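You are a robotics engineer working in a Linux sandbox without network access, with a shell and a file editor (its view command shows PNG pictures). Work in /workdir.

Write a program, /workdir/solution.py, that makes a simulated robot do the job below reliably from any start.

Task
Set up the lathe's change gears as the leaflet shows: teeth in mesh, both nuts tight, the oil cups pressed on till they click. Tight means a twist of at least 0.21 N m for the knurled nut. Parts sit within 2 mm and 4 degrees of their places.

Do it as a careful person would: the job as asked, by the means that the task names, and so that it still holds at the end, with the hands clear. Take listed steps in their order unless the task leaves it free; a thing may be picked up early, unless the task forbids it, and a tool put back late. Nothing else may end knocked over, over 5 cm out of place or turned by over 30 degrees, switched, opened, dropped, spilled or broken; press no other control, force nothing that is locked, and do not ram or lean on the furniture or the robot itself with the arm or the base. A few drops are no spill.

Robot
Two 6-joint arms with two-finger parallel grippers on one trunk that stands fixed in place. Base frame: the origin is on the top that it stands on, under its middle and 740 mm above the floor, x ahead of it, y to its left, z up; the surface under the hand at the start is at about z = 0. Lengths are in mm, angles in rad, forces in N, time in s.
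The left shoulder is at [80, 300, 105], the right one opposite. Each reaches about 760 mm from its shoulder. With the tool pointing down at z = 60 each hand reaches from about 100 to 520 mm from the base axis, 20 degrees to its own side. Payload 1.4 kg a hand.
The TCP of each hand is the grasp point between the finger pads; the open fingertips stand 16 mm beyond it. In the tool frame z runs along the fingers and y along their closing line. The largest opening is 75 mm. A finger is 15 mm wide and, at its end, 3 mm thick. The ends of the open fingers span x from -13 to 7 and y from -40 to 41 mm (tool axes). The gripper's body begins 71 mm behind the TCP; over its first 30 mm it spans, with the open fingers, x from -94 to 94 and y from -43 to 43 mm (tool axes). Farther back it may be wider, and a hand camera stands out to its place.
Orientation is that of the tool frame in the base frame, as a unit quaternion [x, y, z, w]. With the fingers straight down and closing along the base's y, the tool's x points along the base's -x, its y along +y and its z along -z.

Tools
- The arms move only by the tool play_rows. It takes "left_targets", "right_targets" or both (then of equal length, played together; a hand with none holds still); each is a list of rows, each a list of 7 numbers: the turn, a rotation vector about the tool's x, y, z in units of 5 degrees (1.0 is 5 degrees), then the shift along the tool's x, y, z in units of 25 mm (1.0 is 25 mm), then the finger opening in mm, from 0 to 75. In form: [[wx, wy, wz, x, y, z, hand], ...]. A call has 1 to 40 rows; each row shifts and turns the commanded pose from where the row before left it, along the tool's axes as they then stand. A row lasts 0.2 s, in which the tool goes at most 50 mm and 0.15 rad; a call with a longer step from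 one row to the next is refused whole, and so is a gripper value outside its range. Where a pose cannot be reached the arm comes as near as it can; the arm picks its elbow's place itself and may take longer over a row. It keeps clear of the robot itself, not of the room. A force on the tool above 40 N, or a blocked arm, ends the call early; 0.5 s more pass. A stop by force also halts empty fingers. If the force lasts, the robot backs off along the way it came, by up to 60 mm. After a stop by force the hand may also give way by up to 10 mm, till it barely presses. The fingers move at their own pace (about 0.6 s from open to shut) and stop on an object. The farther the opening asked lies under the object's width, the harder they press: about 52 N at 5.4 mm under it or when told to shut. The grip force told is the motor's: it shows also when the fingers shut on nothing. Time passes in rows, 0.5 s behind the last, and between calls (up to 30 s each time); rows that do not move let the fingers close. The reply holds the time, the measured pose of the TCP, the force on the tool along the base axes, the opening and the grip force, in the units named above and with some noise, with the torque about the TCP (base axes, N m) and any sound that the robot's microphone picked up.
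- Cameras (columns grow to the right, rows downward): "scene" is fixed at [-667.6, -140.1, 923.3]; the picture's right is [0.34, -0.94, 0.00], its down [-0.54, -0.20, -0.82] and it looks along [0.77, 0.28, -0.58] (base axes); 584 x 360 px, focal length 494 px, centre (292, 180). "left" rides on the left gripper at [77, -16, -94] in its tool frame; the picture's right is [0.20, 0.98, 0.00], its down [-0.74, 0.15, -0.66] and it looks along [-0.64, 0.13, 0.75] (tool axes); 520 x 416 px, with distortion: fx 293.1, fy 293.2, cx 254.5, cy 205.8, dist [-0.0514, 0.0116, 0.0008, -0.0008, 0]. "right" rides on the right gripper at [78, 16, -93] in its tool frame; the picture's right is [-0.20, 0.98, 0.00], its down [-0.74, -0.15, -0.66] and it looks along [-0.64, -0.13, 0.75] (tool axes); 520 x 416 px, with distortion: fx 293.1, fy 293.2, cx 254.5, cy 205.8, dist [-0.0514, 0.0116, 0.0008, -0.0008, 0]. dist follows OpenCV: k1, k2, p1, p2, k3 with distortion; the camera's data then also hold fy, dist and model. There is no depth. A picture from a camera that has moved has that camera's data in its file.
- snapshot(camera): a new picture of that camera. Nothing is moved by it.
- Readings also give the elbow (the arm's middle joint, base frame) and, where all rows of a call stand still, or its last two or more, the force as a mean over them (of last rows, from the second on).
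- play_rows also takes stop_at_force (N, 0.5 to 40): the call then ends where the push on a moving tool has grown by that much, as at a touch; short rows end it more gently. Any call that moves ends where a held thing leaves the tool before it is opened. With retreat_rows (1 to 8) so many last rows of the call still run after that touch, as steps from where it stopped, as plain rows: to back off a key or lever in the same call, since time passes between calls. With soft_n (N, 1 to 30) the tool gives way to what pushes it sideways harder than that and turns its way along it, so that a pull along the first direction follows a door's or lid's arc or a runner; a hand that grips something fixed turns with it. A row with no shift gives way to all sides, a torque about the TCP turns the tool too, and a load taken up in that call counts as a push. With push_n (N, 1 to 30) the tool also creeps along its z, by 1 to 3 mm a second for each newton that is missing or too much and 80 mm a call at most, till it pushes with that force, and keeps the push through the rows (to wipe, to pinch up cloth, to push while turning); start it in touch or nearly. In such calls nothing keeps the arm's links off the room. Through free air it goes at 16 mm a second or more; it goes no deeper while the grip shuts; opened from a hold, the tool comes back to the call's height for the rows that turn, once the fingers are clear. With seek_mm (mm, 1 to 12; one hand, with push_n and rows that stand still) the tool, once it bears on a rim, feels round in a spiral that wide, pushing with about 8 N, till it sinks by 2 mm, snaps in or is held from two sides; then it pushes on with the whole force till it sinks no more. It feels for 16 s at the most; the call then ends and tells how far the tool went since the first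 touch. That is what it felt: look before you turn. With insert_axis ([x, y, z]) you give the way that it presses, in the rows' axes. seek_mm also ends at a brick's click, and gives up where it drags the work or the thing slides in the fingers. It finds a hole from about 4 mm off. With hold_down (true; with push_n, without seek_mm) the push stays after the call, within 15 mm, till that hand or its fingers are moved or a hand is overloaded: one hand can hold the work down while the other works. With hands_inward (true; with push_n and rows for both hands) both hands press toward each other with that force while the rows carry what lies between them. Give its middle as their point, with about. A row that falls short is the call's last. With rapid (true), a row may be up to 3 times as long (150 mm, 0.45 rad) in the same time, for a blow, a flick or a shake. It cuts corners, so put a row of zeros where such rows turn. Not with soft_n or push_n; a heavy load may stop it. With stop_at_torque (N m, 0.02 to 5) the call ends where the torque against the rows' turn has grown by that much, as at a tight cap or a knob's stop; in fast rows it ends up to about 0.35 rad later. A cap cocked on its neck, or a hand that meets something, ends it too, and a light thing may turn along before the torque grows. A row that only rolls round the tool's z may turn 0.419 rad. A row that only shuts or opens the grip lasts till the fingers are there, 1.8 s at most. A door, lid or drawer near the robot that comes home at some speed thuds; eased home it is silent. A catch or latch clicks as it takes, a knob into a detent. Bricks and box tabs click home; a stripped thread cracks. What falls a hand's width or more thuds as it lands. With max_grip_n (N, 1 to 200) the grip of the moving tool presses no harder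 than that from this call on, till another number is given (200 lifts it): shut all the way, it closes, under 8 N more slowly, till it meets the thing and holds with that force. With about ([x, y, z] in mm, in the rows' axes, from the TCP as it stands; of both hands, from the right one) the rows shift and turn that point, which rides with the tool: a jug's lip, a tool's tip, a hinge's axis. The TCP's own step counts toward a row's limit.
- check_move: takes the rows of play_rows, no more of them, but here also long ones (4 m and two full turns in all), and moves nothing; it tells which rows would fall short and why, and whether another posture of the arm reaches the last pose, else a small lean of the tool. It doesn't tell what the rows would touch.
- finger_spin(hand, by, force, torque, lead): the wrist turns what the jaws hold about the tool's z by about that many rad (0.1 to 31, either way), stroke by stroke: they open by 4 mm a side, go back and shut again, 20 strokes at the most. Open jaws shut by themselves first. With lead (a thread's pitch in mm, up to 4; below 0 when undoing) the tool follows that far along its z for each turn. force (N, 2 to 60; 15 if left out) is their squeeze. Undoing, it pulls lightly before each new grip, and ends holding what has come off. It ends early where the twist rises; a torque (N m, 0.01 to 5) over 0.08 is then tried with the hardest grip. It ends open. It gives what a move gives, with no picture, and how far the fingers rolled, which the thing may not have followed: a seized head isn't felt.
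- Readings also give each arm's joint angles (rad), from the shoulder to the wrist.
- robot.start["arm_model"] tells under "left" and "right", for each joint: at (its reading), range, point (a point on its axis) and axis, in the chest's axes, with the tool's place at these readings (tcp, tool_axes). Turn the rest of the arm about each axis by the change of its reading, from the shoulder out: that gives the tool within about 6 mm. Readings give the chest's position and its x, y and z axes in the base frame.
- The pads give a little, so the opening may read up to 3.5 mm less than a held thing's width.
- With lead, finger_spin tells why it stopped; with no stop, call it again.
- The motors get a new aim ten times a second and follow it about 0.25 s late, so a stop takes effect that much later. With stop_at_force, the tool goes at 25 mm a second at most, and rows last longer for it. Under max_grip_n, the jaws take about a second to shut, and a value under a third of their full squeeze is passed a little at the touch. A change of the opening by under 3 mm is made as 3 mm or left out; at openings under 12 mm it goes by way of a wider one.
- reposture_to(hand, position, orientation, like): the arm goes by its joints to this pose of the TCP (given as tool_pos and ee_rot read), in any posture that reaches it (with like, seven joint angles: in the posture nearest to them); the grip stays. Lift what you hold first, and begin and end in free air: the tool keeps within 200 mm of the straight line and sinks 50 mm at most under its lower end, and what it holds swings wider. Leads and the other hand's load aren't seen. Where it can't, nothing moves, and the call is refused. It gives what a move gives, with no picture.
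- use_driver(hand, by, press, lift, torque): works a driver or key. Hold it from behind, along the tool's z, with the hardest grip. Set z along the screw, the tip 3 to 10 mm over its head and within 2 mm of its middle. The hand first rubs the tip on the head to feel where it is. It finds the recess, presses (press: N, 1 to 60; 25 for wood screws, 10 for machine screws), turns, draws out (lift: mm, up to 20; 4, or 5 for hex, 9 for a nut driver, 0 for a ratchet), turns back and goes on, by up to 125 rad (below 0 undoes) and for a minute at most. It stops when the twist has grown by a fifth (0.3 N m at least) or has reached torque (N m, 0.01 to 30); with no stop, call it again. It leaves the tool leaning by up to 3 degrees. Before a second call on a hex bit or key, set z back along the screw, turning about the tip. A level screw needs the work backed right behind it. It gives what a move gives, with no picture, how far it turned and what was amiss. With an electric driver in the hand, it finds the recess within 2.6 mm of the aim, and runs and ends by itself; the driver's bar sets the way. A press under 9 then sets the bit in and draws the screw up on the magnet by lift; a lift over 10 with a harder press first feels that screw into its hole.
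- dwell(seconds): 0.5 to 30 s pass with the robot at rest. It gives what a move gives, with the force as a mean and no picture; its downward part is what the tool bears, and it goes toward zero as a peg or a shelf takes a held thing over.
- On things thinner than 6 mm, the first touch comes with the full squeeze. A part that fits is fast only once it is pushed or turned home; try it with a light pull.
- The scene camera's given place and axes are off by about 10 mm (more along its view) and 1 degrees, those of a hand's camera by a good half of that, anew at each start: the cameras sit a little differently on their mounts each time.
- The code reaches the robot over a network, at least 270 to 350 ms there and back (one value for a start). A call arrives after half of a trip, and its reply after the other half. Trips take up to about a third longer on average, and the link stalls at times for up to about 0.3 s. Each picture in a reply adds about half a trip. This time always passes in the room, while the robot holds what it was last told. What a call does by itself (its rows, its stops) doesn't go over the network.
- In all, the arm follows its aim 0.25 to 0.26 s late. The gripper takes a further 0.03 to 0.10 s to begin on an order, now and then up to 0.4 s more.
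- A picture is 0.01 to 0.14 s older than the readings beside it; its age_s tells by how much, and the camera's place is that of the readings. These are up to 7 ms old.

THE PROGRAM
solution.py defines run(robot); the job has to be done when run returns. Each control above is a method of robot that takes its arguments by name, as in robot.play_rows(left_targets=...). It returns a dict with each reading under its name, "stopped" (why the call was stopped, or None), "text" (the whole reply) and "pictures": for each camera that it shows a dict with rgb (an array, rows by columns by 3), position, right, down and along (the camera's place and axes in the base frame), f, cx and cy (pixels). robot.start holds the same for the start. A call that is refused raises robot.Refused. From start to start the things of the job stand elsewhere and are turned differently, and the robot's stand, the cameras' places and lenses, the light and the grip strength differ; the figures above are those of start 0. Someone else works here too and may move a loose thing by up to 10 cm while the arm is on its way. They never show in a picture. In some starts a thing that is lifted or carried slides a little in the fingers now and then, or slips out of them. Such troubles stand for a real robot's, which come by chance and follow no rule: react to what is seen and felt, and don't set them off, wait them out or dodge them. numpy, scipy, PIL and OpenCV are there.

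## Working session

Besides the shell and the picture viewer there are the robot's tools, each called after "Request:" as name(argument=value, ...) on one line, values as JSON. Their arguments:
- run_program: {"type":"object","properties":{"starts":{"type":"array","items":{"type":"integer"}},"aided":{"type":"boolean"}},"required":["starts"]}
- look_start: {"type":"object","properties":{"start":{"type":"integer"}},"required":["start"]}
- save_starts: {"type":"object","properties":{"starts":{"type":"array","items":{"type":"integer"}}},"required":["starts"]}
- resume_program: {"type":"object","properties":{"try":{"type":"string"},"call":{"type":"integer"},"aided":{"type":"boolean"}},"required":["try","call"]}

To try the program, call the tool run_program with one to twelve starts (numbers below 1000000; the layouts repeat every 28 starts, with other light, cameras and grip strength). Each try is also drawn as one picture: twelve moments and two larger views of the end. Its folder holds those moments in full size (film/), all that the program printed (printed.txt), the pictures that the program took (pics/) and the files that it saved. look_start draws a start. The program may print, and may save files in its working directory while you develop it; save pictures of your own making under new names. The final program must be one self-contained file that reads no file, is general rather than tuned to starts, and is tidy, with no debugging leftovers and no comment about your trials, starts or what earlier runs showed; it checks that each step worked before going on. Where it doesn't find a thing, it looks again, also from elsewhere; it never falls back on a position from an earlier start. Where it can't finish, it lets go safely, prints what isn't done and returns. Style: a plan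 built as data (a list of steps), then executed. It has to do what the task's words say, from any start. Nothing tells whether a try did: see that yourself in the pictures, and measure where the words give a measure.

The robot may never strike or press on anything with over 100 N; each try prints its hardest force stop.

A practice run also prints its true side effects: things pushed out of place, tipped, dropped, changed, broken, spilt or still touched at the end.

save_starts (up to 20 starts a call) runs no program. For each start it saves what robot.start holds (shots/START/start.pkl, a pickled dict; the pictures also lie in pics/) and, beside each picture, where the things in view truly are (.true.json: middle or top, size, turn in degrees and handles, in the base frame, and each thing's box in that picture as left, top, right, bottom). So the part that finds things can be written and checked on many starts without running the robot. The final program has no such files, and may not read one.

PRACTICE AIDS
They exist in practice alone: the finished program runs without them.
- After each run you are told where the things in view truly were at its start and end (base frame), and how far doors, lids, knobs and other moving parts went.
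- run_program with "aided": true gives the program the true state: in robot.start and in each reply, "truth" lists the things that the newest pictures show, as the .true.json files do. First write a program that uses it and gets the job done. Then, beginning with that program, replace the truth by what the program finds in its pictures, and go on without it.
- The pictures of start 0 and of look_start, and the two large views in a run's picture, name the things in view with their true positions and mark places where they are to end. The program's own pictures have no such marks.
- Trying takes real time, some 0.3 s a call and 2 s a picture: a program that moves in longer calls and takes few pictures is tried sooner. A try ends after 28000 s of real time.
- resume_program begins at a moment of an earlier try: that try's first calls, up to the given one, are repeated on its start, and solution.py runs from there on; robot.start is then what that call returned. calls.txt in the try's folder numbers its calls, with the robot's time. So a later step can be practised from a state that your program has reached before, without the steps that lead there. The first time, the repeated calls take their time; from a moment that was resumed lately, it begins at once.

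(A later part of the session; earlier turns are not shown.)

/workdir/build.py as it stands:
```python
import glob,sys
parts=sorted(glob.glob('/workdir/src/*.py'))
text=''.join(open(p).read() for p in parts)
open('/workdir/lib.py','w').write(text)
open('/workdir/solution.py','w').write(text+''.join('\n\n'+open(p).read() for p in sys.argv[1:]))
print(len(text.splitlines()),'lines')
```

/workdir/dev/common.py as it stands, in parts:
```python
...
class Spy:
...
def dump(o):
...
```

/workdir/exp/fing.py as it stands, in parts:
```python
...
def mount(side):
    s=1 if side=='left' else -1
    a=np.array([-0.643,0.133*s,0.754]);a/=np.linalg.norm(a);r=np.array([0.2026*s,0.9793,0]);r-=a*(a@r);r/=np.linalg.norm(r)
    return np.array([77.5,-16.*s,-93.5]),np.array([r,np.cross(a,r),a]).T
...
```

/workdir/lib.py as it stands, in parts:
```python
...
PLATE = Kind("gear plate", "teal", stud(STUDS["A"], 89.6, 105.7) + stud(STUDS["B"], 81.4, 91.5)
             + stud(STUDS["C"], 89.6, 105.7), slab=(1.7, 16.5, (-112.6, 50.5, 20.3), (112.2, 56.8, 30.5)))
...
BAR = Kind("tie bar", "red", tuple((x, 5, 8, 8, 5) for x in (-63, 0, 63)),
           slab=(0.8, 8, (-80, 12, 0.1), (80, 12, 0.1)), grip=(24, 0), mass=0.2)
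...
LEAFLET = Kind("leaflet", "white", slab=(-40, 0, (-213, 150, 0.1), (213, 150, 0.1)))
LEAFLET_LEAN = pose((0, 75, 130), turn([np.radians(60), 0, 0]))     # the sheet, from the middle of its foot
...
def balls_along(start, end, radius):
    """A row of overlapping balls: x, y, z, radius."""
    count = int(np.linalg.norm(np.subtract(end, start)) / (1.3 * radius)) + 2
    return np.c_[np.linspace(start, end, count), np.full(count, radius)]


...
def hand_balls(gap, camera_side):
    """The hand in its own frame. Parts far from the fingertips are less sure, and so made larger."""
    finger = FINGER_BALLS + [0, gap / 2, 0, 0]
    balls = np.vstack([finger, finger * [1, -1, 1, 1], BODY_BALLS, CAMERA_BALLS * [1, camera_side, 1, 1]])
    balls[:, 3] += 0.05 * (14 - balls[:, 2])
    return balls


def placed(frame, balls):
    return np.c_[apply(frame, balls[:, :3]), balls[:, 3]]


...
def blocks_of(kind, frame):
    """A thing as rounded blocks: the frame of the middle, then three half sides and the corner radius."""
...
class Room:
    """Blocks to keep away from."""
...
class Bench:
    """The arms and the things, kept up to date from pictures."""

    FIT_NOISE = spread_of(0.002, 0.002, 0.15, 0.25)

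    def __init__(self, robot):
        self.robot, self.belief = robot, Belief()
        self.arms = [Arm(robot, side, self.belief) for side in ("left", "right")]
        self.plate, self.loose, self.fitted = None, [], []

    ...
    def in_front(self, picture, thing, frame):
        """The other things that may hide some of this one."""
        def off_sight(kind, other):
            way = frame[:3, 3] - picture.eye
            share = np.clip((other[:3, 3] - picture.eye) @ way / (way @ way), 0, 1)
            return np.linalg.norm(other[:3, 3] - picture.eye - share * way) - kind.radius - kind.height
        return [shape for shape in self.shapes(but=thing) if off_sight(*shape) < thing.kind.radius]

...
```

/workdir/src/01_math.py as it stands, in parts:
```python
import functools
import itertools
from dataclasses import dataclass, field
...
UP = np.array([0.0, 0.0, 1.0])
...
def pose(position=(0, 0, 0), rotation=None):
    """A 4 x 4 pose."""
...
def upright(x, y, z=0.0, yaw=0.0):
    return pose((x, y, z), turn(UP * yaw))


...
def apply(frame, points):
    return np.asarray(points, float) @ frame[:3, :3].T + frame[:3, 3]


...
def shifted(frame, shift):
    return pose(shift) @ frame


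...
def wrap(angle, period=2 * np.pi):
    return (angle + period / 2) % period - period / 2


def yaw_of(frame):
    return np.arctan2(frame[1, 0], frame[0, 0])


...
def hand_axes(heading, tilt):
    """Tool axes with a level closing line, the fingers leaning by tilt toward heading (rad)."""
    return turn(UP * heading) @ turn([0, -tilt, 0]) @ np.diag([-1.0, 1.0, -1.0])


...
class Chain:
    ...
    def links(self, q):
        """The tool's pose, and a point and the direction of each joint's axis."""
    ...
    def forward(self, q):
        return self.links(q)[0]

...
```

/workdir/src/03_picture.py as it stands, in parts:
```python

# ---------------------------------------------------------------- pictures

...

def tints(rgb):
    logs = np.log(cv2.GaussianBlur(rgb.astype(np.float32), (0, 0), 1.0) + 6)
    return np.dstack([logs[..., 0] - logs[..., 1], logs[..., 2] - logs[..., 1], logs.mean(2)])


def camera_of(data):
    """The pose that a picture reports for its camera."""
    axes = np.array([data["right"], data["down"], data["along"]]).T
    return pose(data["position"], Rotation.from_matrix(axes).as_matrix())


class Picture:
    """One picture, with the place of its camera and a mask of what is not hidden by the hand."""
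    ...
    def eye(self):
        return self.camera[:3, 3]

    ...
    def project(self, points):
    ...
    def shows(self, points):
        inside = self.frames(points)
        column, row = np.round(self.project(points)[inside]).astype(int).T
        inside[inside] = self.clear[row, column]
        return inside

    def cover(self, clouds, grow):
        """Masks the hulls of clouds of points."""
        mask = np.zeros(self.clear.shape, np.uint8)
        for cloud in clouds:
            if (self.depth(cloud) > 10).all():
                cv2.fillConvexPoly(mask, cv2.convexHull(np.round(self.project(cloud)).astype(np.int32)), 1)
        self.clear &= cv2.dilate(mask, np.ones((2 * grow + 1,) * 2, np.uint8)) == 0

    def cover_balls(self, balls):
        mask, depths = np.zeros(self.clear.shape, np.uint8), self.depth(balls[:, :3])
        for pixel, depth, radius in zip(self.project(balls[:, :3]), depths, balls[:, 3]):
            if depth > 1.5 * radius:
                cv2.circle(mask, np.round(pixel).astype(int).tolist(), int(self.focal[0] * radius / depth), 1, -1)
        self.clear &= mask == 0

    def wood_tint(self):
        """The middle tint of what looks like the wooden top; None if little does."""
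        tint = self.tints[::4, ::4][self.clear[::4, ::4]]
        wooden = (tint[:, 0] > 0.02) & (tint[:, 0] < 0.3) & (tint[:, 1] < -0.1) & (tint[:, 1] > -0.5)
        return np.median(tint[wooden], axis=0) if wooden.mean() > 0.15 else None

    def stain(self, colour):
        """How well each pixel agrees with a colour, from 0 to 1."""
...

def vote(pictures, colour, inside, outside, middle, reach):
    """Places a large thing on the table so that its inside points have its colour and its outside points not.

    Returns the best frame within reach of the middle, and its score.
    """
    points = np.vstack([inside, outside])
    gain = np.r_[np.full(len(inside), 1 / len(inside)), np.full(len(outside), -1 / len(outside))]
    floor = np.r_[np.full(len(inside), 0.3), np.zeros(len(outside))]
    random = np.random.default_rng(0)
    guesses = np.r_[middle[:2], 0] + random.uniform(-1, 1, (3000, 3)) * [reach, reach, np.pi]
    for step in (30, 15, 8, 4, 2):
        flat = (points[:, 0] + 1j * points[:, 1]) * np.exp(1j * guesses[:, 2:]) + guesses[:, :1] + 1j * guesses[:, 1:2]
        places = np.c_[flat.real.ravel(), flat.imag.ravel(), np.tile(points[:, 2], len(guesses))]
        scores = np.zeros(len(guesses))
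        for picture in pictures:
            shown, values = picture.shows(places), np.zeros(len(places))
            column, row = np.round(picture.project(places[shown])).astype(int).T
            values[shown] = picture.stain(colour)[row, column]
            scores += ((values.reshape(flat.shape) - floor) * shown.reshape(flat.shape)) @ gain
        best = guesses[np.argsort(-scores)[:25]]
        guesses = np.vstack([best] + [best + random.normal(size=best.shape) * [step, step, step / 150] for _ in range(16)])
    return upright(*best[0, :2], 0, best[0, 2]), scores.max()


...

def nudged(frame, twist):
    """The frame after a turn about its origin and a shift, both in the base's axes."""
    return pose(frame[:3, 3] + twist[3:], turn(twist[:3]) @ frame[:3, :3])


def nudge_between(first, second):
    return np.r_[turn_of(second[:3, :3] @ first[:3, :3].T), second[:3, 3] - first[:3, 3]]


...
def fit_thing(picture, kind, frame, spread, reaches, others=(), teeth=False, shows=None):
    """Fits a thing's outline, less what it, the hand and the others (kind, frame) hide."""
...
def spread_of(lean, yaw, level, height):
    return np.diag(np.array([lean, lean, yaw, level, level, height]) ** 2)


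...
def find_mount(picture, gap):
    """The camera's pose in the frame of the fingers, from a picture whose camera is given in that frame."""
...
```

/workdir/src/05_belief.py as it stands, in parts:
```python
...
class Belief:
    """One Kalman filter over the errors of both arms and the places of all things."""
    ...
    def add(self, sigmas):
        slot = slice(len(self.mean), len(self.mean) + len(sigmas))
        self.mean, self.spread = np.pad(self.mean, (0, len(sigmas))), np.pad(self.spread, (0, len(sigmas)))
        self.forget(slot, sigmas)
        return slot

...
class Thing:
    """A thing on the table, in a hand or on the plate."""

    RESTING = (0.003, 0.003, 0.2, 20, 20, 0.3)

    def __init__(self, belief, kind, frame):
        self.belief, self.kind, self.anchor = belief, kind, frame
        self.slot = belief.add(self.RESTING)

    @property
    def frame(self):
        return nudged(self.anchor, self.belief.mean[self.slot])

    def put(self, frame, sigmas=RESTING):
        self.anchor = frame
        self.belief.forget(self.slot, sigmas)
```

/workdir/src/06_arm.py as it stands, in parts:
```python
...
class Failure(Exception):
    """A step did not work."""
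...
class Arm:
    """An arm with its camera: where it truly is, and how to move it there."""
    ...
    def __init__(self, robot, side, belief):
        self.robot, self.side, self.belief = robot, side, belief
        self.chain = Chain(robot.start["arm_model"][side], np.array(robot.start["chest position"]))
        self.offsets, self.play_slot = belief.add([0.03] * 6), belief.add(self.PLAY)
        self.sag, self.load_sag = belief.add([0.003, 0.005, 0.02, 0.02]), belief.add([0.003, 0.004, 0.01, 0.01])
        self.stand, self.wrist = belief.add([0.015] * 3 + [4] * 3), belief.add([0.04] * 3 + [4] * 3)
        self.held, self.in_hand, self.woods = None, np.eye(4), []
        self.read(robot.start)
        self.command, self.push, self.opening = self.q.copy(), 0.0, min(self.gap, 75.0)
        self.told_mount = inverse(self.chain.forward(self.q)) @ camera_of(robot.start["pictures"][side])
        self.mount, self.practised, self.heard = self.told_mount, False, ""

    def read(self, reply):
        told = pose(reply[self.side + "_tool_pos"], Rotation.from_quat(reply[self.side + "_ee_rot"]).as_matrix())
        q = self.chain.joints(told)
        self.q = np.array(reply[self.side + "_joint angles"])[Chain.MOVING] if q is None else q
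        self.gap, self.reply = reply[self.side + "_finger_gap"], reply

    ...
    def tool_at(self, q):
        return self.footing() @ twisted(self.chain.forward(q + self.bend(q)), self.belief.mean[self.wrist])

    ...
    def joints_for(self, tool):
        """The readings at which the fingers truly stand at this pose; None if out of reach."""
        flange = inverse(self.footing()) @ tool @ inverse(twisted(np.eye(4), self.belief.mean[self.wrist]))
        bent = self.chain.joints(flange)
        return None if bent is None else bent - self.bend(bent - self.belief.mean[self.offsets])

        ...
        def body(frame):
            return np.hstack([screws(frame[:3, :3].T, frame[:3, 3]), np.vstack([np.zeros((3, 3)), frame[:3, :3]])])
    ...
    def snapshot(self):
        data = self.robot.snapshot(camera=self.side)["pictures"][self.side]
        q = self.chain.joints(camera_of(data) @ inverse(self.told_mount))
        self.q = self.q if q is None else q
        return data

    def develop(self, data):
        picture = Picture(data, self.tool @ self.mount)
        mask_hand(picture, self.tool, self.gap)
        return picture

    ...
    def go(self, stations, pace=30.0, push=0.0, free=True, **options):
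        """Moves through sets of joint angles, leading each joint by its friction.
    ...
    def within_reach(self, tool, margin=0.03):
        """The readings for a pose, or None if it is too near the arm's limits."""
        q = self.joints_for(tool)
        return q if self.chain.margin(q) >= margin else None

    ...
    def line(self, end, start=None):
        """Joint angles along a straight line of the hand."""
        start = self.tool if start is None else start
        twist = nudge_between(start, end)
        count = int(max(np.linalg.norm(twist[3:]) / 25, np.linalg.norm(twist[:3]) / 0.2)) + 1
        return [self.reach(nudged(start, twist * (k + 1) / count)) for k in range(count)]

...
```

View /workdir/view/a.png

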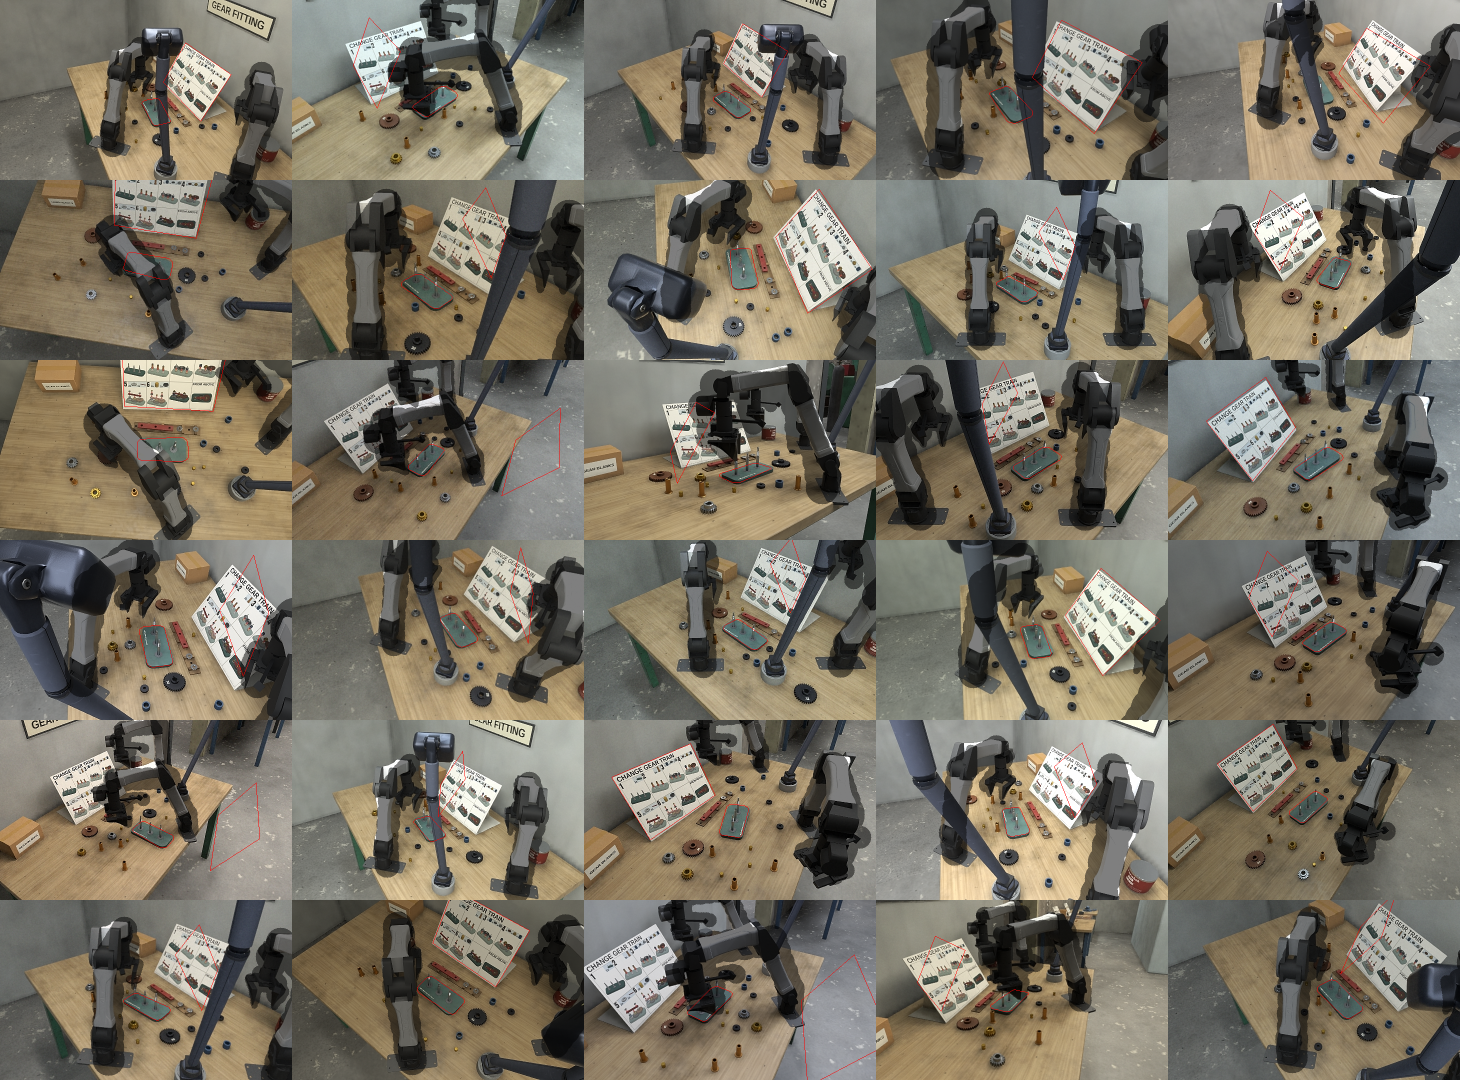

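```bash
cd /workdir && python - <<'E'
p='/workdir/src/03_picture.py';s=open(p).read()
a=s.index('def vote(');b=s.index('def nudged(')
s=s[:a]+'''def vote(pictures, colour, inside, outside, around, reaches):
    """Places a large thing so that its inside points have its colour and its outside points have not.

    It is sought within reaches (x, y, yaw) of a frame. Returns the best frame and its score.
    """
    points = np.vstack([inside, outside])
    gain = np.r_[np.full(len(inside), 1 / len(inside)), np.full(len(outside), -1 / len(outside))]
    chance = np.r_[np.full(len(inside), 0.3), np.zeros(len(outside))]
    random = np.random.default_rng(0)
    guesses = random.uniform(-1, 1, (4000, 3)) * reaches
    for step in (30, 20, 12, 8, 4, 2, 1):
        flat = (points[:, 0] + 1j * points[:, 1]) * np.exp(1j * guesses[:, 2:]) + guesses[:, :1] + 1j * guesses[:, 1:2]
        places = apply(around, np.c_[flat.real.ravel(), flat.imag.ravel(), np.tile(points[:, 2], len(guesses))])
        scores = np.zeros(len(guesses))
        for picture in pictures:
            shown, values = picture.shows(places), np.zeros(len(places))
            column, row = np.round(picture.project(places[shown])).astype(int).T
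            values[shown] = picture.stain(colour)[row, column]
            scores += ((values.reshape(flat.shape) - chance) * shown.reshape(flat.shape)) @ gain
        best = guesses[np.argsort(-scores)[:30]]
        guesses = np.vstack([best] + [best + random.normal(size=best.shape) * [step, step, step / 150] for _ in range(16)])
        guesses = np.clip(guesses, np.negative(reaches), reaches)
    return around @ upright(*best[0, :2], 0, best[0, 2]), scores.max()


def grid(xs, ys, z):
    return np.array([(x, y, z) for x in xs for y in ys], float)


def vote_plate(pictures, around, reach):
    along = np.linspace(-95, 95, 7)
    outside = np.vstack([grid(along, (-72, 72), 8), grid((-130, 130), (-35, 0, 35), 8)])
    return vote(pictures, PLATE.colour, grid(along, (-40, -20, 20, 40), 16.5), outside, around, (reach, reach, 1.7))


def vote_bar(pictures, around, reach):
    along = np.linspace(-72, 72, 8)
    outside = np.vstack([grid(along, (-24, 24), 19), grid((-92, 92), (-6, 0, 6), 19)])
    return vote(pictures, BAR.colour, grid(along, (-7, 7), 22), outside, around, (reach, reach, 1.7))


def vote_leaflet(pictures, around):
    along = np.linspace(-200, 200, 9)
    inside = apply(LEAFLET_LEAN, grid(along, (-140, -90, -30), 0))
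    outside = np.vstack([apply(LEAFLET_LEAN, grid((-228, 228), np.linspace(-145, -80, 5), 0)), grid(along, (-15, -40), 0)])
    return vote(pictures, LEAFLET.colour, inside, outside, around, (200, 100, 0.5))


'''+s[b:]
open(p,'w').write(s)
E
cat > src/08_route.py <<'E'


# ---------------------------------------------------------------- ways through the room

class Router:
    """Finds clear ways for one arm among the things as they now stand."""

    LEVEL = 118.0       # nothing but the leaflet and the robot stands as high
    # Ways to get up there within the arm's reach: lean outward (rad) and shift outward (mm).
    EXITS = ((0, 0), (0.15, 0), (0, -50), (0.3, 0), (0, 50), (0.15, -110), (0.5, 0), (0.15, 90), (0.3, -200), (0.4, 130))

    def __init__(self, bench, arm, but=None):
        self.arm = arm
        blocks = [block for shape in bench.shapes(but) if shape[0] is not None for block in blocks_of(*shape)]
        blocks += [block for other in bench.arms if other is not arm for block in other.blocks() + stand_blocks(other)]
        self.room, self.body = Room(blocks + MAST), Room(stand_blocks(arm) + TRUNK)
        self.doubt = 0 if arm.practised else 12

    def clearance(self, q, gap, loaded=True):
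        """How far the arm keeps from the things, the table and the robot's own keep-out zone."""
        balls = self.arm.balls(q, gap, loaded)
        wide = placed(self.arm.chain.forward(q), hand_balls(75, np.sign(self.arm.mount[1, 3])))
        large = balls[balls[:, 3] > 5]
        return min(self.room.clearance(balls), (large[:, 2] - large[:, 3]).min(), self.body.clearance(wide) + 5)

    def clear(self, stations, gap, margin):
        return all(self.clearance(q, gap) >= margin for q in stations)

    def lowest(self, q, gap):
        balls = self.arm.balls(q, gap)
        return (balls[:, 2] - balls[:, 3]).min()

    def exits(self, q, gap):
        """Up to three clear ways from q to the travelling level, the plainest first."""
        arm, tool, found = self.arm, self.arm.tool_at(q), []
        rise = self.LEVEL + self.doubt - self.lowest(q, gap)
        if rise < 3:
            return [[q]]
        margin = min(5, self.clearance(q, gap) - 1)
        outward, knee = direction(arm.bearing(tool[:3, 3])), shifted(tool, UP * min(rise / 2, 15))
        for lean, shift in self.EXITS:
            top = nudged(tool, np.r_[np.cross(outward, UP) * lean, outward * shift + UP * (rise + 30 * lean)])
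            if arm.within_reach(top) is not None:
                with contextlib.suppress(Failure):
                    way = [q] + (arm.line(knee, tool) if arm.within_reach(knee) is not None else [])
                    way += arm.line(top, arm.tool_at(way[-1]))
                    if self.clear(way[1:], gap, margin):
                        found.append(way)
            if len(found) == 3:
                break
        return found

    def crossing(self, stations, gap):
        """Whether the joints may sweep from station to station at the travelling level."""
        margin = min(10 + self.doubt, self.clearance(stations[0], gap) - 1, self.clearance(stations[-1], gap) - 1)
        for start, end in zip(stations, stations[1:]):
            count = int(np.abs((end - start) * [500, 400, 300, 200, 200, 120]).max() / 20) + 1
            for q in np.linspace(start, end, count + 1)[1:]:
                if self.clearance(q, gap) < margin or self.lowest(q, gap) < self.LEVEL - 10:
                    return False
        return True

    def tucked(self, q):
        """The hand drawn in and up, on the same side as at q."""
        bearing = self.arm.chain.signs[0] * q[0]
        position = self.arm.chain.base * [1, 1, 0] + direction(bearing) * 200 + UP * 200
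        return self.arm.joints_for(pose(position, hand_axes(bearing, 0.35)))

    def route(self, goal, gap):
        """Stations from where the arm is to the goal; None if there is no clear way."""
        arm, end = self.arm, self.arm.tool_at(goal)
        if np.linalg.norm((end - arm.tool)[:2, 3]) < 50 and np.abs(goal - arm.q).max() < 0.7:
            with contextlib.suppress(Failure):
                way = arm.line(end)
                if self.clear(way, gap, min(5, self.clearance(arm.q, gap) - 1, self.clearance(goal, gap) - 1)):
                    return way
        ways = list(itertools.product(self.exits(arm.q, gap), self.exits(goal, gap)))
        for detour in range(3):
            for out, back in ways:
                vias = ([], [self.tucked((out[-1] + back[-1]) / 2)], [self.tucked(out[-1]), self.tucked(back[-1])])[detour]
                if self.crossing([out[-1], *vias, back[-1]], gap):
                    return out[1:] + vias + back[::-1]
        return None

    def travel(self, tools, margin=4.0):
        """Goes to the first of these poses that has a clear way to it; tells whether one had."""
        gap = max(self.arm.gap, self.arm.opening)
        for tool in tools:
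            goal = self.arm.within_reach(tool)
            if goal is not None and self.clearance(goal, gap) >= margin + self.doubt:
                way = self.route(goal, gap)
                if way:
                    self.arm.go(way)
                    return True
        return False


def stand_blocks(arm):
    foot = arm.chain.base * [1, 1, 0]
    return [(pose(foot + UP * 75), (0, 0, 75, 63)), (pose(foot + UP * 4), (38, 105, 4, 0))]


TRUNK = [(pose(UP * 75), (0, 0, 75, 42))]
MAST = [(pose(UP * 20), (0, 0, 20, 56)), (pose(UP * 45), (0, 0, 45, 42)), (pose(UP * 400), (0, 0, 400, 27))]


def views(arm, point, distance, turns=(0, 0.4, -0.4, 0.8, -0.8, 1.3, -1.3), tilts=(0.22, 0.05, 0.45, 0.7, 0.95, -0.25)):
    """Poses from which the hand's camera sees a point in front of its fingers."""
    for turned, tilt in sorted(itertools.product(turns, tilts),
                               key=lambda pair: turns.index(pair[0]) + tilts.index(pair[1])):
        axes = hand_axes(arm.bearing(point) + turned, tilt)
        yield pose(point - axes[:, 2] * distance, axes)


def lookout(arm, bearing, radius, z, tilt):
    return pose(arm.chain.base * [1, 1, 0] + direction(bearing) * radius + UP * z, hand_axes(bearing, tilt))
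E
python - <<'E'
p='/workdir/src/01_math.py';s=open(p).read()
s=s.replace("import functools\n","import contextlib\nimport functools\n")
s=s.replace('''def yaw_of(frame):''','''def direction(heading):
    return np.array([np.cos(heading), np.sin(heading), 0.0])


def yaw_of(frame):''')
open(p,'w').write(s)
p='/workdir/src/08_route.py';s=open(p).read()
s=s.replace("for shape in bench.shapes(but) if shape[0] is not None for","for shape in bench.shapes(but) for")
open(p,'w').write(s)
p='/workdir/src/06_arm.py';s=open(p).read()
s=s.replace('''self.held, self.in_hand, self.woods = None, np.eye(4), []''','''self.held, self.in_hand = None, np.eye(4)''')
open(p,'w').write(s)
E
cat > src/07_bench.py <<'E'


# ---------------------------------------------------------------- the bench and what is seen on it

class Bench:
    """The arms and the things, kept up to date from pictures."""

    FIT_NOISE = spread_of(0.002, 0.002, 0.15, 0.25)

    def __init__(self, robot):
        self.robot, self.belief = robot, Belief()
        self.arms = [Arm(robot, side, self.belief) for side in ("left", "right")]
        self.plate, self.loose, self.fitted, self.fixtures = None, [], [], []
        self.woods = {"scene": [], "left": [], "right": []}

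    def shapes(self, but=None):
        """Kind and frame of every known thing that is not in a hand."""
        shapes = [(thing.kind, thing.frame) for thing in [self.plate, *self.loose] if thing not in (None, but)]
        return shapes + [(kind, self.plate.frame @ place) for kind, place in self.fitted] + self.fixtures

    # ---- pictures

    def look(self, arm):
        """A picture from a hand's camera, or from the scene camera if there is no arm."""
        if arm:
            picture = arm.develop(arm.snapshot())
        else:
            data = self.robot.snapshot(camera="scene")["pictures"]["scene"]
            picture = Picture(data, camera_of(data))
        for other in self.arms:
            points = other.chain.links(other.q)[1]
            foot = points[0] * [1, 1, 0]
            picture.cover_balls(balls_along(foot, points[1], 58))
            picture.cover([foot + grid((-45, 45), (-112, 112), 4)], grow=2)
            if other is not arm:
                picture.cover_balls(np.vstack([other.balls(other.q, other.gap), balls_along(points[1], points[2], 45)]))
        picture.cover_balls(np.vstack([balls_along(UP * 40, UP * 700, 30), [(0, 0, 10, 60)]]))
        woods, tint = self.woods[arm.side if arm else "scene"], picture.wood_tint()
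        woods += [] if tint is None else [tint]
        picture.wood = np.median(woods, axis=0) if woods else WOOD
        return picture

    def in_front(self, picture, thing, frame):
        """The other things that may hide some of this one."""
        def off_sight(kind, other):
            way = frame[:3, 3] - picture.eye
            share = np.clip((other[:3, 3] - picture.eye) @ way / (way @ way), 0, 1)
            return np.linalg.norm(other[:3, 3] - picture.eye - share * way) - kind.radius - kind.height
        held = [(arm.held.kind, arm.tool @ arm.in_hand) for arm in self.arms if arm.held not in (None, thing)]
        return [shape for shape in self.shapes(but=thing) + held if off_sight(*shape) < thing.kind.radius]

    # ---- measuring

    def expectation(self, arm, thing):
        """How a thing's place in the camera's view depends on the belief, and how unsure it is."""
        slopes = -arm.slopes(thing.frame[:3, 3])
        slopes[:, thing.slot] = np.eye(6)
        return slopes, slopes @ self.belief.spread @ slopes.T + self.FIT_NOISE

    def learn(self, arm, picture, thing, fit):
        sight = thing.frame[:3, 3] - picture.eye
        along = np.r_[0, 0, 0, sight * np.linalg.norm(sight) * 0.15 / (picture.focal[0] * thing.kind.radius)]
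        self.belief.learn(self.expectation(arm, thing)[0], self.FIT_NOISE + np.outer(along, along), fit.information,
                          fit.information @ nudge_between(thing.frame, fit.frame) + fit.pull)
        picture.camera = arm.tool @ arm.mount

    def fit_plate(self, arm, picture, frame, reaches):
        spread = self.expectation(arm, self.plate)[1]
        return fit_thing(picture, PLATE, frame, spread, reaches, self.in_front(picture, self.plate, frame))

    def measure_plate(self, arm, picture):
        """Learns from the plate where it is expected; tells whether it was there."""
        for reaches in ((5, 3, 2, 2), (16, 12, 8, 5, 3, 2, 2)):
            fit = self.fit_plate(arm, picture, self.plate.frame, reaches)
            if fit.quality > 0.55 and fit.count > 40:
                self.learn(arm, picture, self.plate, fit)
                return True
        return False

    def recognise_plate(self, arm, picture):
        """Seeks the plate near where it is expected, either way round; tells whether it was found."""
        rough, score = vote_plate([picture], self.plate.frame, 120)
        fits = [self.fit_plate(arm, picture, rough @ upright(0, 0, 0, way) @ pose((slide, 0, 0)), (16, 12, 8, 5, 3, 2, 2))
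                for way in (0, np.pi) for slide in (0, -6, 6)]
        fit = max(fits, key=lambda each: each.quality)
        if score < 0.2 or fit.quality < 0.55 or fit.count < 80:
            return False
        if not arm.practised and any(other.practised for other in self.arms):
            if abs(wrap(yaw_of(fit.frame) - yaw_of(self.plate.frame))) > 0.5:
                return False
        else:
            self.plate.put(upright(*fit.frame[:2, 3], 0, yaw_of(fit.frame)), Thing.UNSURE)
        self.learn(arm, picture, self.plate, fit)
        return True
E
python - <<'E'
p='/workdir/src/05_belief.py';s=open(p).read()
s=s.replace('''    RESTING = (0.003, 0.003, 0.2, 20, 20, 0.3)
''','''    RESTING = (0.003, 0.003, 0.2, 20, 20, 0.3)
    UNSURE = (0.003, 0.003, 0.3, 50, 50, 0.3)
''')
open(p,'w').write(s)
p='/workdir/src/03_picture.py';s=open(p).read()
s=s.replace('''

def tints(rgb):''','''WOOD = np.array([0.12, -0.25, 4.9])


def tints(rgb):''',1)
open(p,'w').write(s)
E
cat > src/09_survey.py <<'E'


# ---------------------------------------------------------------- getting to know the bench

def inward(arm):
    """The sense of turning that takes an arm toward the other."""
    return -np.sign(arm.chain.base[1])


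def rest(bench, arm, bearing=None):
    """Draws the hand up and in over its own base."""
    bearing = arm.rest_bearing if bearing is None else bearing
    poses = [lookout(arm, bearing, radius, arm.rest_height, tilt) for radius in (150, 200) for tilt in (0.1, 0.4, 0.8)]
    return Router(bench, arm).travel(poses, margin=-10)


def find_plate(bench):
    """Finds the plate roughly from afar, and returns the arm that is nearer to it."""
    for turned in (0, 0.6, 1.2, 1.8):
        for arm in bench.arms:
            arm.opening = 0.0
            rest(bench, arm, arm.rest_bearing + inward(arm) * turned)
        frame, score = vote_plate([bench.look(arm) for arm in [None, *bench.arms]], pose((300, 0, 0)), 450)
        if score > 0.4:
            bench.plate = Thing(bench.belief, PLATE, frame, Thing.UNSURE)
            main = min(bench.arms, key=lambda arm: arm.distance(frame[:3, 3]))
            if practise(bench, main):
                return main
            bench.plate = None
    raise Failure("the gear plate was not found")


def practise(bench, arm):
    """Looks at the plate from several sides to learn the arm's errors; tells whether that worked."""
    arm.opening, seen = 0.0, 0
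    for turned, distance in ((0, 165), (0.7, 145), (-0.7, 145), (0, 130), (0.35, 200), (-0.35, 240), (0, 300), (0.5, 300)):
        poses = views(arm, apply(bench.plate.frame, PLATE.middle), distance, turns=(turned, turned / 2))
        if seen < 4 and Router(bench, arm).travel(poses):
            picture = bench.look(arm)
            seen += bool(seen and bench.measure_plate(arm, picture) or bench.recognise_plate(arm, picture))
    arm.practised = seen >= 2
    return arm.practised
E
python - <<'E'
p='/workdir/src/05_belief.py';s=open(p).read()
s=s.replace('''    def __init__(self, belief, kind, frame):
        self.belief, self.kind, self.anchor = belief, kind, frame
        self.slot = belief.add(self.RESTING)''','''    def __init__(self, belief, kind, frame, sigmas=RESTING, trust=0.0):
        self.belief, self.kind, self.anchor, self.trust = belief, kind, frame, trust
        self.slot = belief.add(sigmas)''')
open(p,'w').write(s)
p='/workdir/src/06_arm.py';s=open(p).read()
s=s.replace('''        self.mount, self.practised, self.heard = self.told_mount, False, ""
''','''        self.mount, self.practised, self.heard = self.told_mount, False, ""
        self.rest_bearing, self.rest_height = self.bearing(self.tool[:3, 3]), max(self.tool[2, 3], 160)
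''')
open(p,'w').write(s)
E
cat > dev/t2.py <<'E'
def run(robot):
    globals()['CAP']=120
    spy=Spy(robot);b=Bench(spy);LOG=[]
    for a in b.arms: print('mount',a.find_mount(robot.start['pictures'][a.side]))
    look=b.look
    def logged(arm):
        p=look(arm);LOG.append(dict(p=p,side=arm and arm.side,q=arm and arm.q.copy(),gap=arm and arm.gap,truth=spy.log[-1][2].get('truth'),data=spy.log[-1][2]['pictures']));return p
    b.look=logged
    fp=b.fit_plate
    def f(*a):
        r=fp(*a);print(f'{r.quality:.2f}/{r.count}',end=' ');return r
    b.fit_plate=f
    try:
        arm=find_plate(b);print('\nmain',arm.side,b.plate.frame[:3,3],np.degrees(yaw_of(b.plate.frame)),arm.reply['time'])
        for rad,z,tilt,bs in ((130,150,.02,(-.7,-.1,.5,1.1,1.7,2.2)),(290,170,.25,(1.5,.9,.3,-.3))):
            for bb in bs:
                if rad>200 and bb in(.9,.3): rad2=230
                else: rad2=rad
                ok=Router(b,arm).travel([lookout(arm,bb*inward(arm),rad2,z,tilt)])
                if ok: p=b.look(arm);print(bb,b.measure_plate(arm,p))
                else: print(bb,'no way')
    finally:
        for e in LOG:
            p=e.pop('p');e.update(rgb=p.rgb,camera=p.camera,clear=np.packbits(p.clear),wood=p.wood)
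        b.look=b.fit_plate=None;pickle.dump((LOG,dump(b),{k:v for k,v in robot.start.items() if k!='pictures'}),open('survey.pkl','wb'))
E
python build.py dev/common.py dev/t2.py
```

```text
1182 lines
```

Request:
run_program(starts=[16,22], aided=true)

```text
start 16: the program ran to its end; ended at 48 s after 33 calls; force stops 0; side effects: none; picture: runs/041_start16/film.png
truly, at the start (base frame, mm): gear plate middle [255.0, 38.0, 53.0], turned -131.0 degrees; flanged bushing middle [362.0, 223.0, 26.0], turned -173.0 degrees; flanged bushing middle [265.0, 378.0, 26.0], turned 170.0 degrees; flanged bushing middle [549.0, 238.0, 26.0], turned 81.0 degrees; small steel gear middle [287.0, 278.0, 12.0], turned 116.0 degrees; large iron gear middle [-40.0, -158.0, 14.0], turned 27.0 degrees; small brass gear middle [509.0, 287.0, 12.0], turned 116.0 degrees; large fiber gear middle [459.0, 143.0, 12.0], turned 138.0 degrees; spacer middle [13.0, -85.0, 12.0], turned -155.0 degrees; spacer middle [89.0, -123.0, 12.0], turned 101.0 degrees; tie bar middle [331.0, -24.0, 19.0], turned -138.0 degrees; thick washer middle [252.0, -122.0, 17.0], turned -135.0 degrees; thick washer middle [205.0, -150.0, 17.0], turned -135.0 degrees; knurled nut middle [104.0, 30.0, 7.0], turned 66.0 degrees; knurled nut middle [121.0, 153.0, 7.0], turned -132.0 degrees; oil cup middle [47.0, 88.0, 9.0], turned 114.0 degrees
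truly, at the end (base frame, mm): gear plate middle [255.0, 38.0, 53.0], turned -131.0 degrees; flanged bushing middle [265.0, 378.0, 26.0], turned 170.0 degrees; flanged bushing middle [549.0, 238.0, 26.0], turned 81.0 degrees; small steel gear middle [287.0, 278.0, 12.0], turned 116.0 degrees; large iron gear middle [-40.0, -158.0, 14.0], turned 27.0 degrees; small brass gear middle [509.0, 287.0, 12.0], turned 116.0 degrees; large fiber gear middle [459.0, 143.0, 12.0], turned 138.0 degrees; spacer middle [13.0, -85.0, 12.0], turned -155.0 degrees; spacer middle [89.0, -123.0, 12.0], turned 101.0 degrees; tie bar middle [331.0, -24.0, 19.0], turned -138.0 degrees; thick washer middle [252.0, -122.0, 17.0], turned -135.0 degrees; thick washer middle [205.0, -150.0, 17.0], turned -135.0 degrees; knurled nut middle [104.0, 30.0, 7.0], turned 66.0 degrees; knurled nut middle [121.0, 153.0, 7.0], turned -132.0 degrees; oil cup middle [47.0, 88.0, 9.0], turned 114.0 degrees; oil cup middle [96.0, 87.0, 9.0], turned 47.0 degrees
mount True
mount True
0.29/398 0.17/400 0.28/403 0.76/400 0.77/400 0.47/409 0.79/391 0.73/385 0.74/377 
main left [253.8  40.7  -0. ] -129.74274102880105 18.5
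0.00/0 0.00/0 -0.7 False
0.89/35 0.89/35 -0.1 False
0.82/390 0.5 True
0.89/152 1.1 True
0.83/324 1.7 True
1.00/24 0.96/24 2.2 False
0.83/184 1.5 True
0.80/439 0.9 True
0.72/187 0.3 True
0.00/0 0.00/0 -0.3 False

start 22: the program ran to its end; ended at 50 s after 33 calls; force stops 0; side effects: none; picture: runs/041_start22/film.png
truly, at the start (base frame, mm): gear plate middle [380.0, 208.0, 53.0], turned -118.0 degrees; flanged bushing middle [484.0, 535.0, 26.0], turned -35.0 degrees; flanged bushing middle [528.0, 372.0, 26.0], turned -6.0 degrees; flanged bushing middle [315.0, 501.0, 26.0], turned 177.0 degrees; small steel gear middle [700.0, 348.0, 12.0], turned -44.0 degrees; large iron gear middle [291.0, -165.0, 14.0], turned 69.0 degrees; small brass gear middle [637.0, 442.0, 12.0], turned 127.0 degrees; large fiber gear middle [598.0, 319.0, 12.0], turned -136.0 degrees; spacer middle [262.0, -45.0, 12.0], turned 54.0 degrees; spacer middle [95.0, -136.0, 12.0], turned -85.0 degrees; tie bar middle [479.0, 115.0, 19.0], turned -135.0 degrees; thick washer middle [393.0, 21.0, 17.0], turned -127.0 degrees; thick washer middle [348.0, -12.0, 17.0], turned -128.0 degrees; knurled nut middle [192.0, 299.0, 7.0], turned -45.0 degrees; knurled nut middle [165.0, 112.0, 7.0], turned -158.0 degrees; oil cup middle [516.0, 479.0, 9.0], turned -18.0 degrees
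truly, at the end (base frame, mm): gear plate middle [380.0, 208.0, 53.0], turned -118.0 degrees; flanged bushing middle [484.0, 535.0, 26.0], turned -35.0 degrees; flanged bushing middle [528.0, 372.0, 26.0], turned -6.0 degrees; flanged bushing middle [315.0, 501.0, 26.0], turned 177.0 degrees; small steel gear middle [700.0, 348.0, 12.0], turned -44.0 degrees; large iron gear middle [291.0, -165.0, 14.0], turned 69.0 degrees; small brass gear middle [637.0, 442.0, 12.0], turned 127.0 degrees; large fiber gear middle [598.0, 319.0, 12.0], turned -136.0 degrees; spacer middle [262.0, -45.0, 12.0], turned 54.0 degrees; tie bar middle [479.0, 115.0, 19.0], turned -135.0 degrees; thick washer middle [393.0, 21.0, 17.0], turned -127.0 degrees; thick washer middle [348.0, -12.0, 17.0], turned -128.0 degrees; knurled nut middle [192.0, 299.0, 7.0], turned -45.0 degrees; oil cup middle [516.0, 479.0, 9.0], turned -18.0 degrees; oil cup middle [401.0, 466.0, 9.0], turned -34.0 degrees; oil cup middle [368.0, 386.0, 9.0], turned 129.0 degrees
mount True
mount True
0.12/379 0.09/360 0.18/381 0.29/386 0.75/381 0.23/371 0.66/364 0.79/408 0.79/402 
main left [378.5 205.8  -0. ] -119.87167682924336 21.7
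1.00/26 0.96/26 -0.7 False
0.35/423 0.33/421 -0.1 False
0.39/194 0.86/163 0.5 True
0.77/308 1.1 True
0.00/0 0.00/0 1.7 False
0.00/0 0.00/0 2.2 False
0.00/0 0.00/0 1.5 False
0.78/299 0.9 True
0.83/382 0.3 True
0.79/156 -0.3 True
```

```bash
cd /workdir
sed -i "s/print(f'{r.quality:.2f}\/{r.count}',end=' ');//; s/p=b.look(arm);print(bb,b.measure_plate(arm,p))/p=b.look(arm);b.measure_plate(arm,p)/; s/for a in b.arms: print('mount',a.find_mount(robot.start\['pictures'\]\[a.side\]))/print([a.find_mount(robot.start['pictures'][a.side]) for a in b.arms])/" dev/t2.py && python build.py dev/common.py dev/t2.py
```

```text
1182 lines
```

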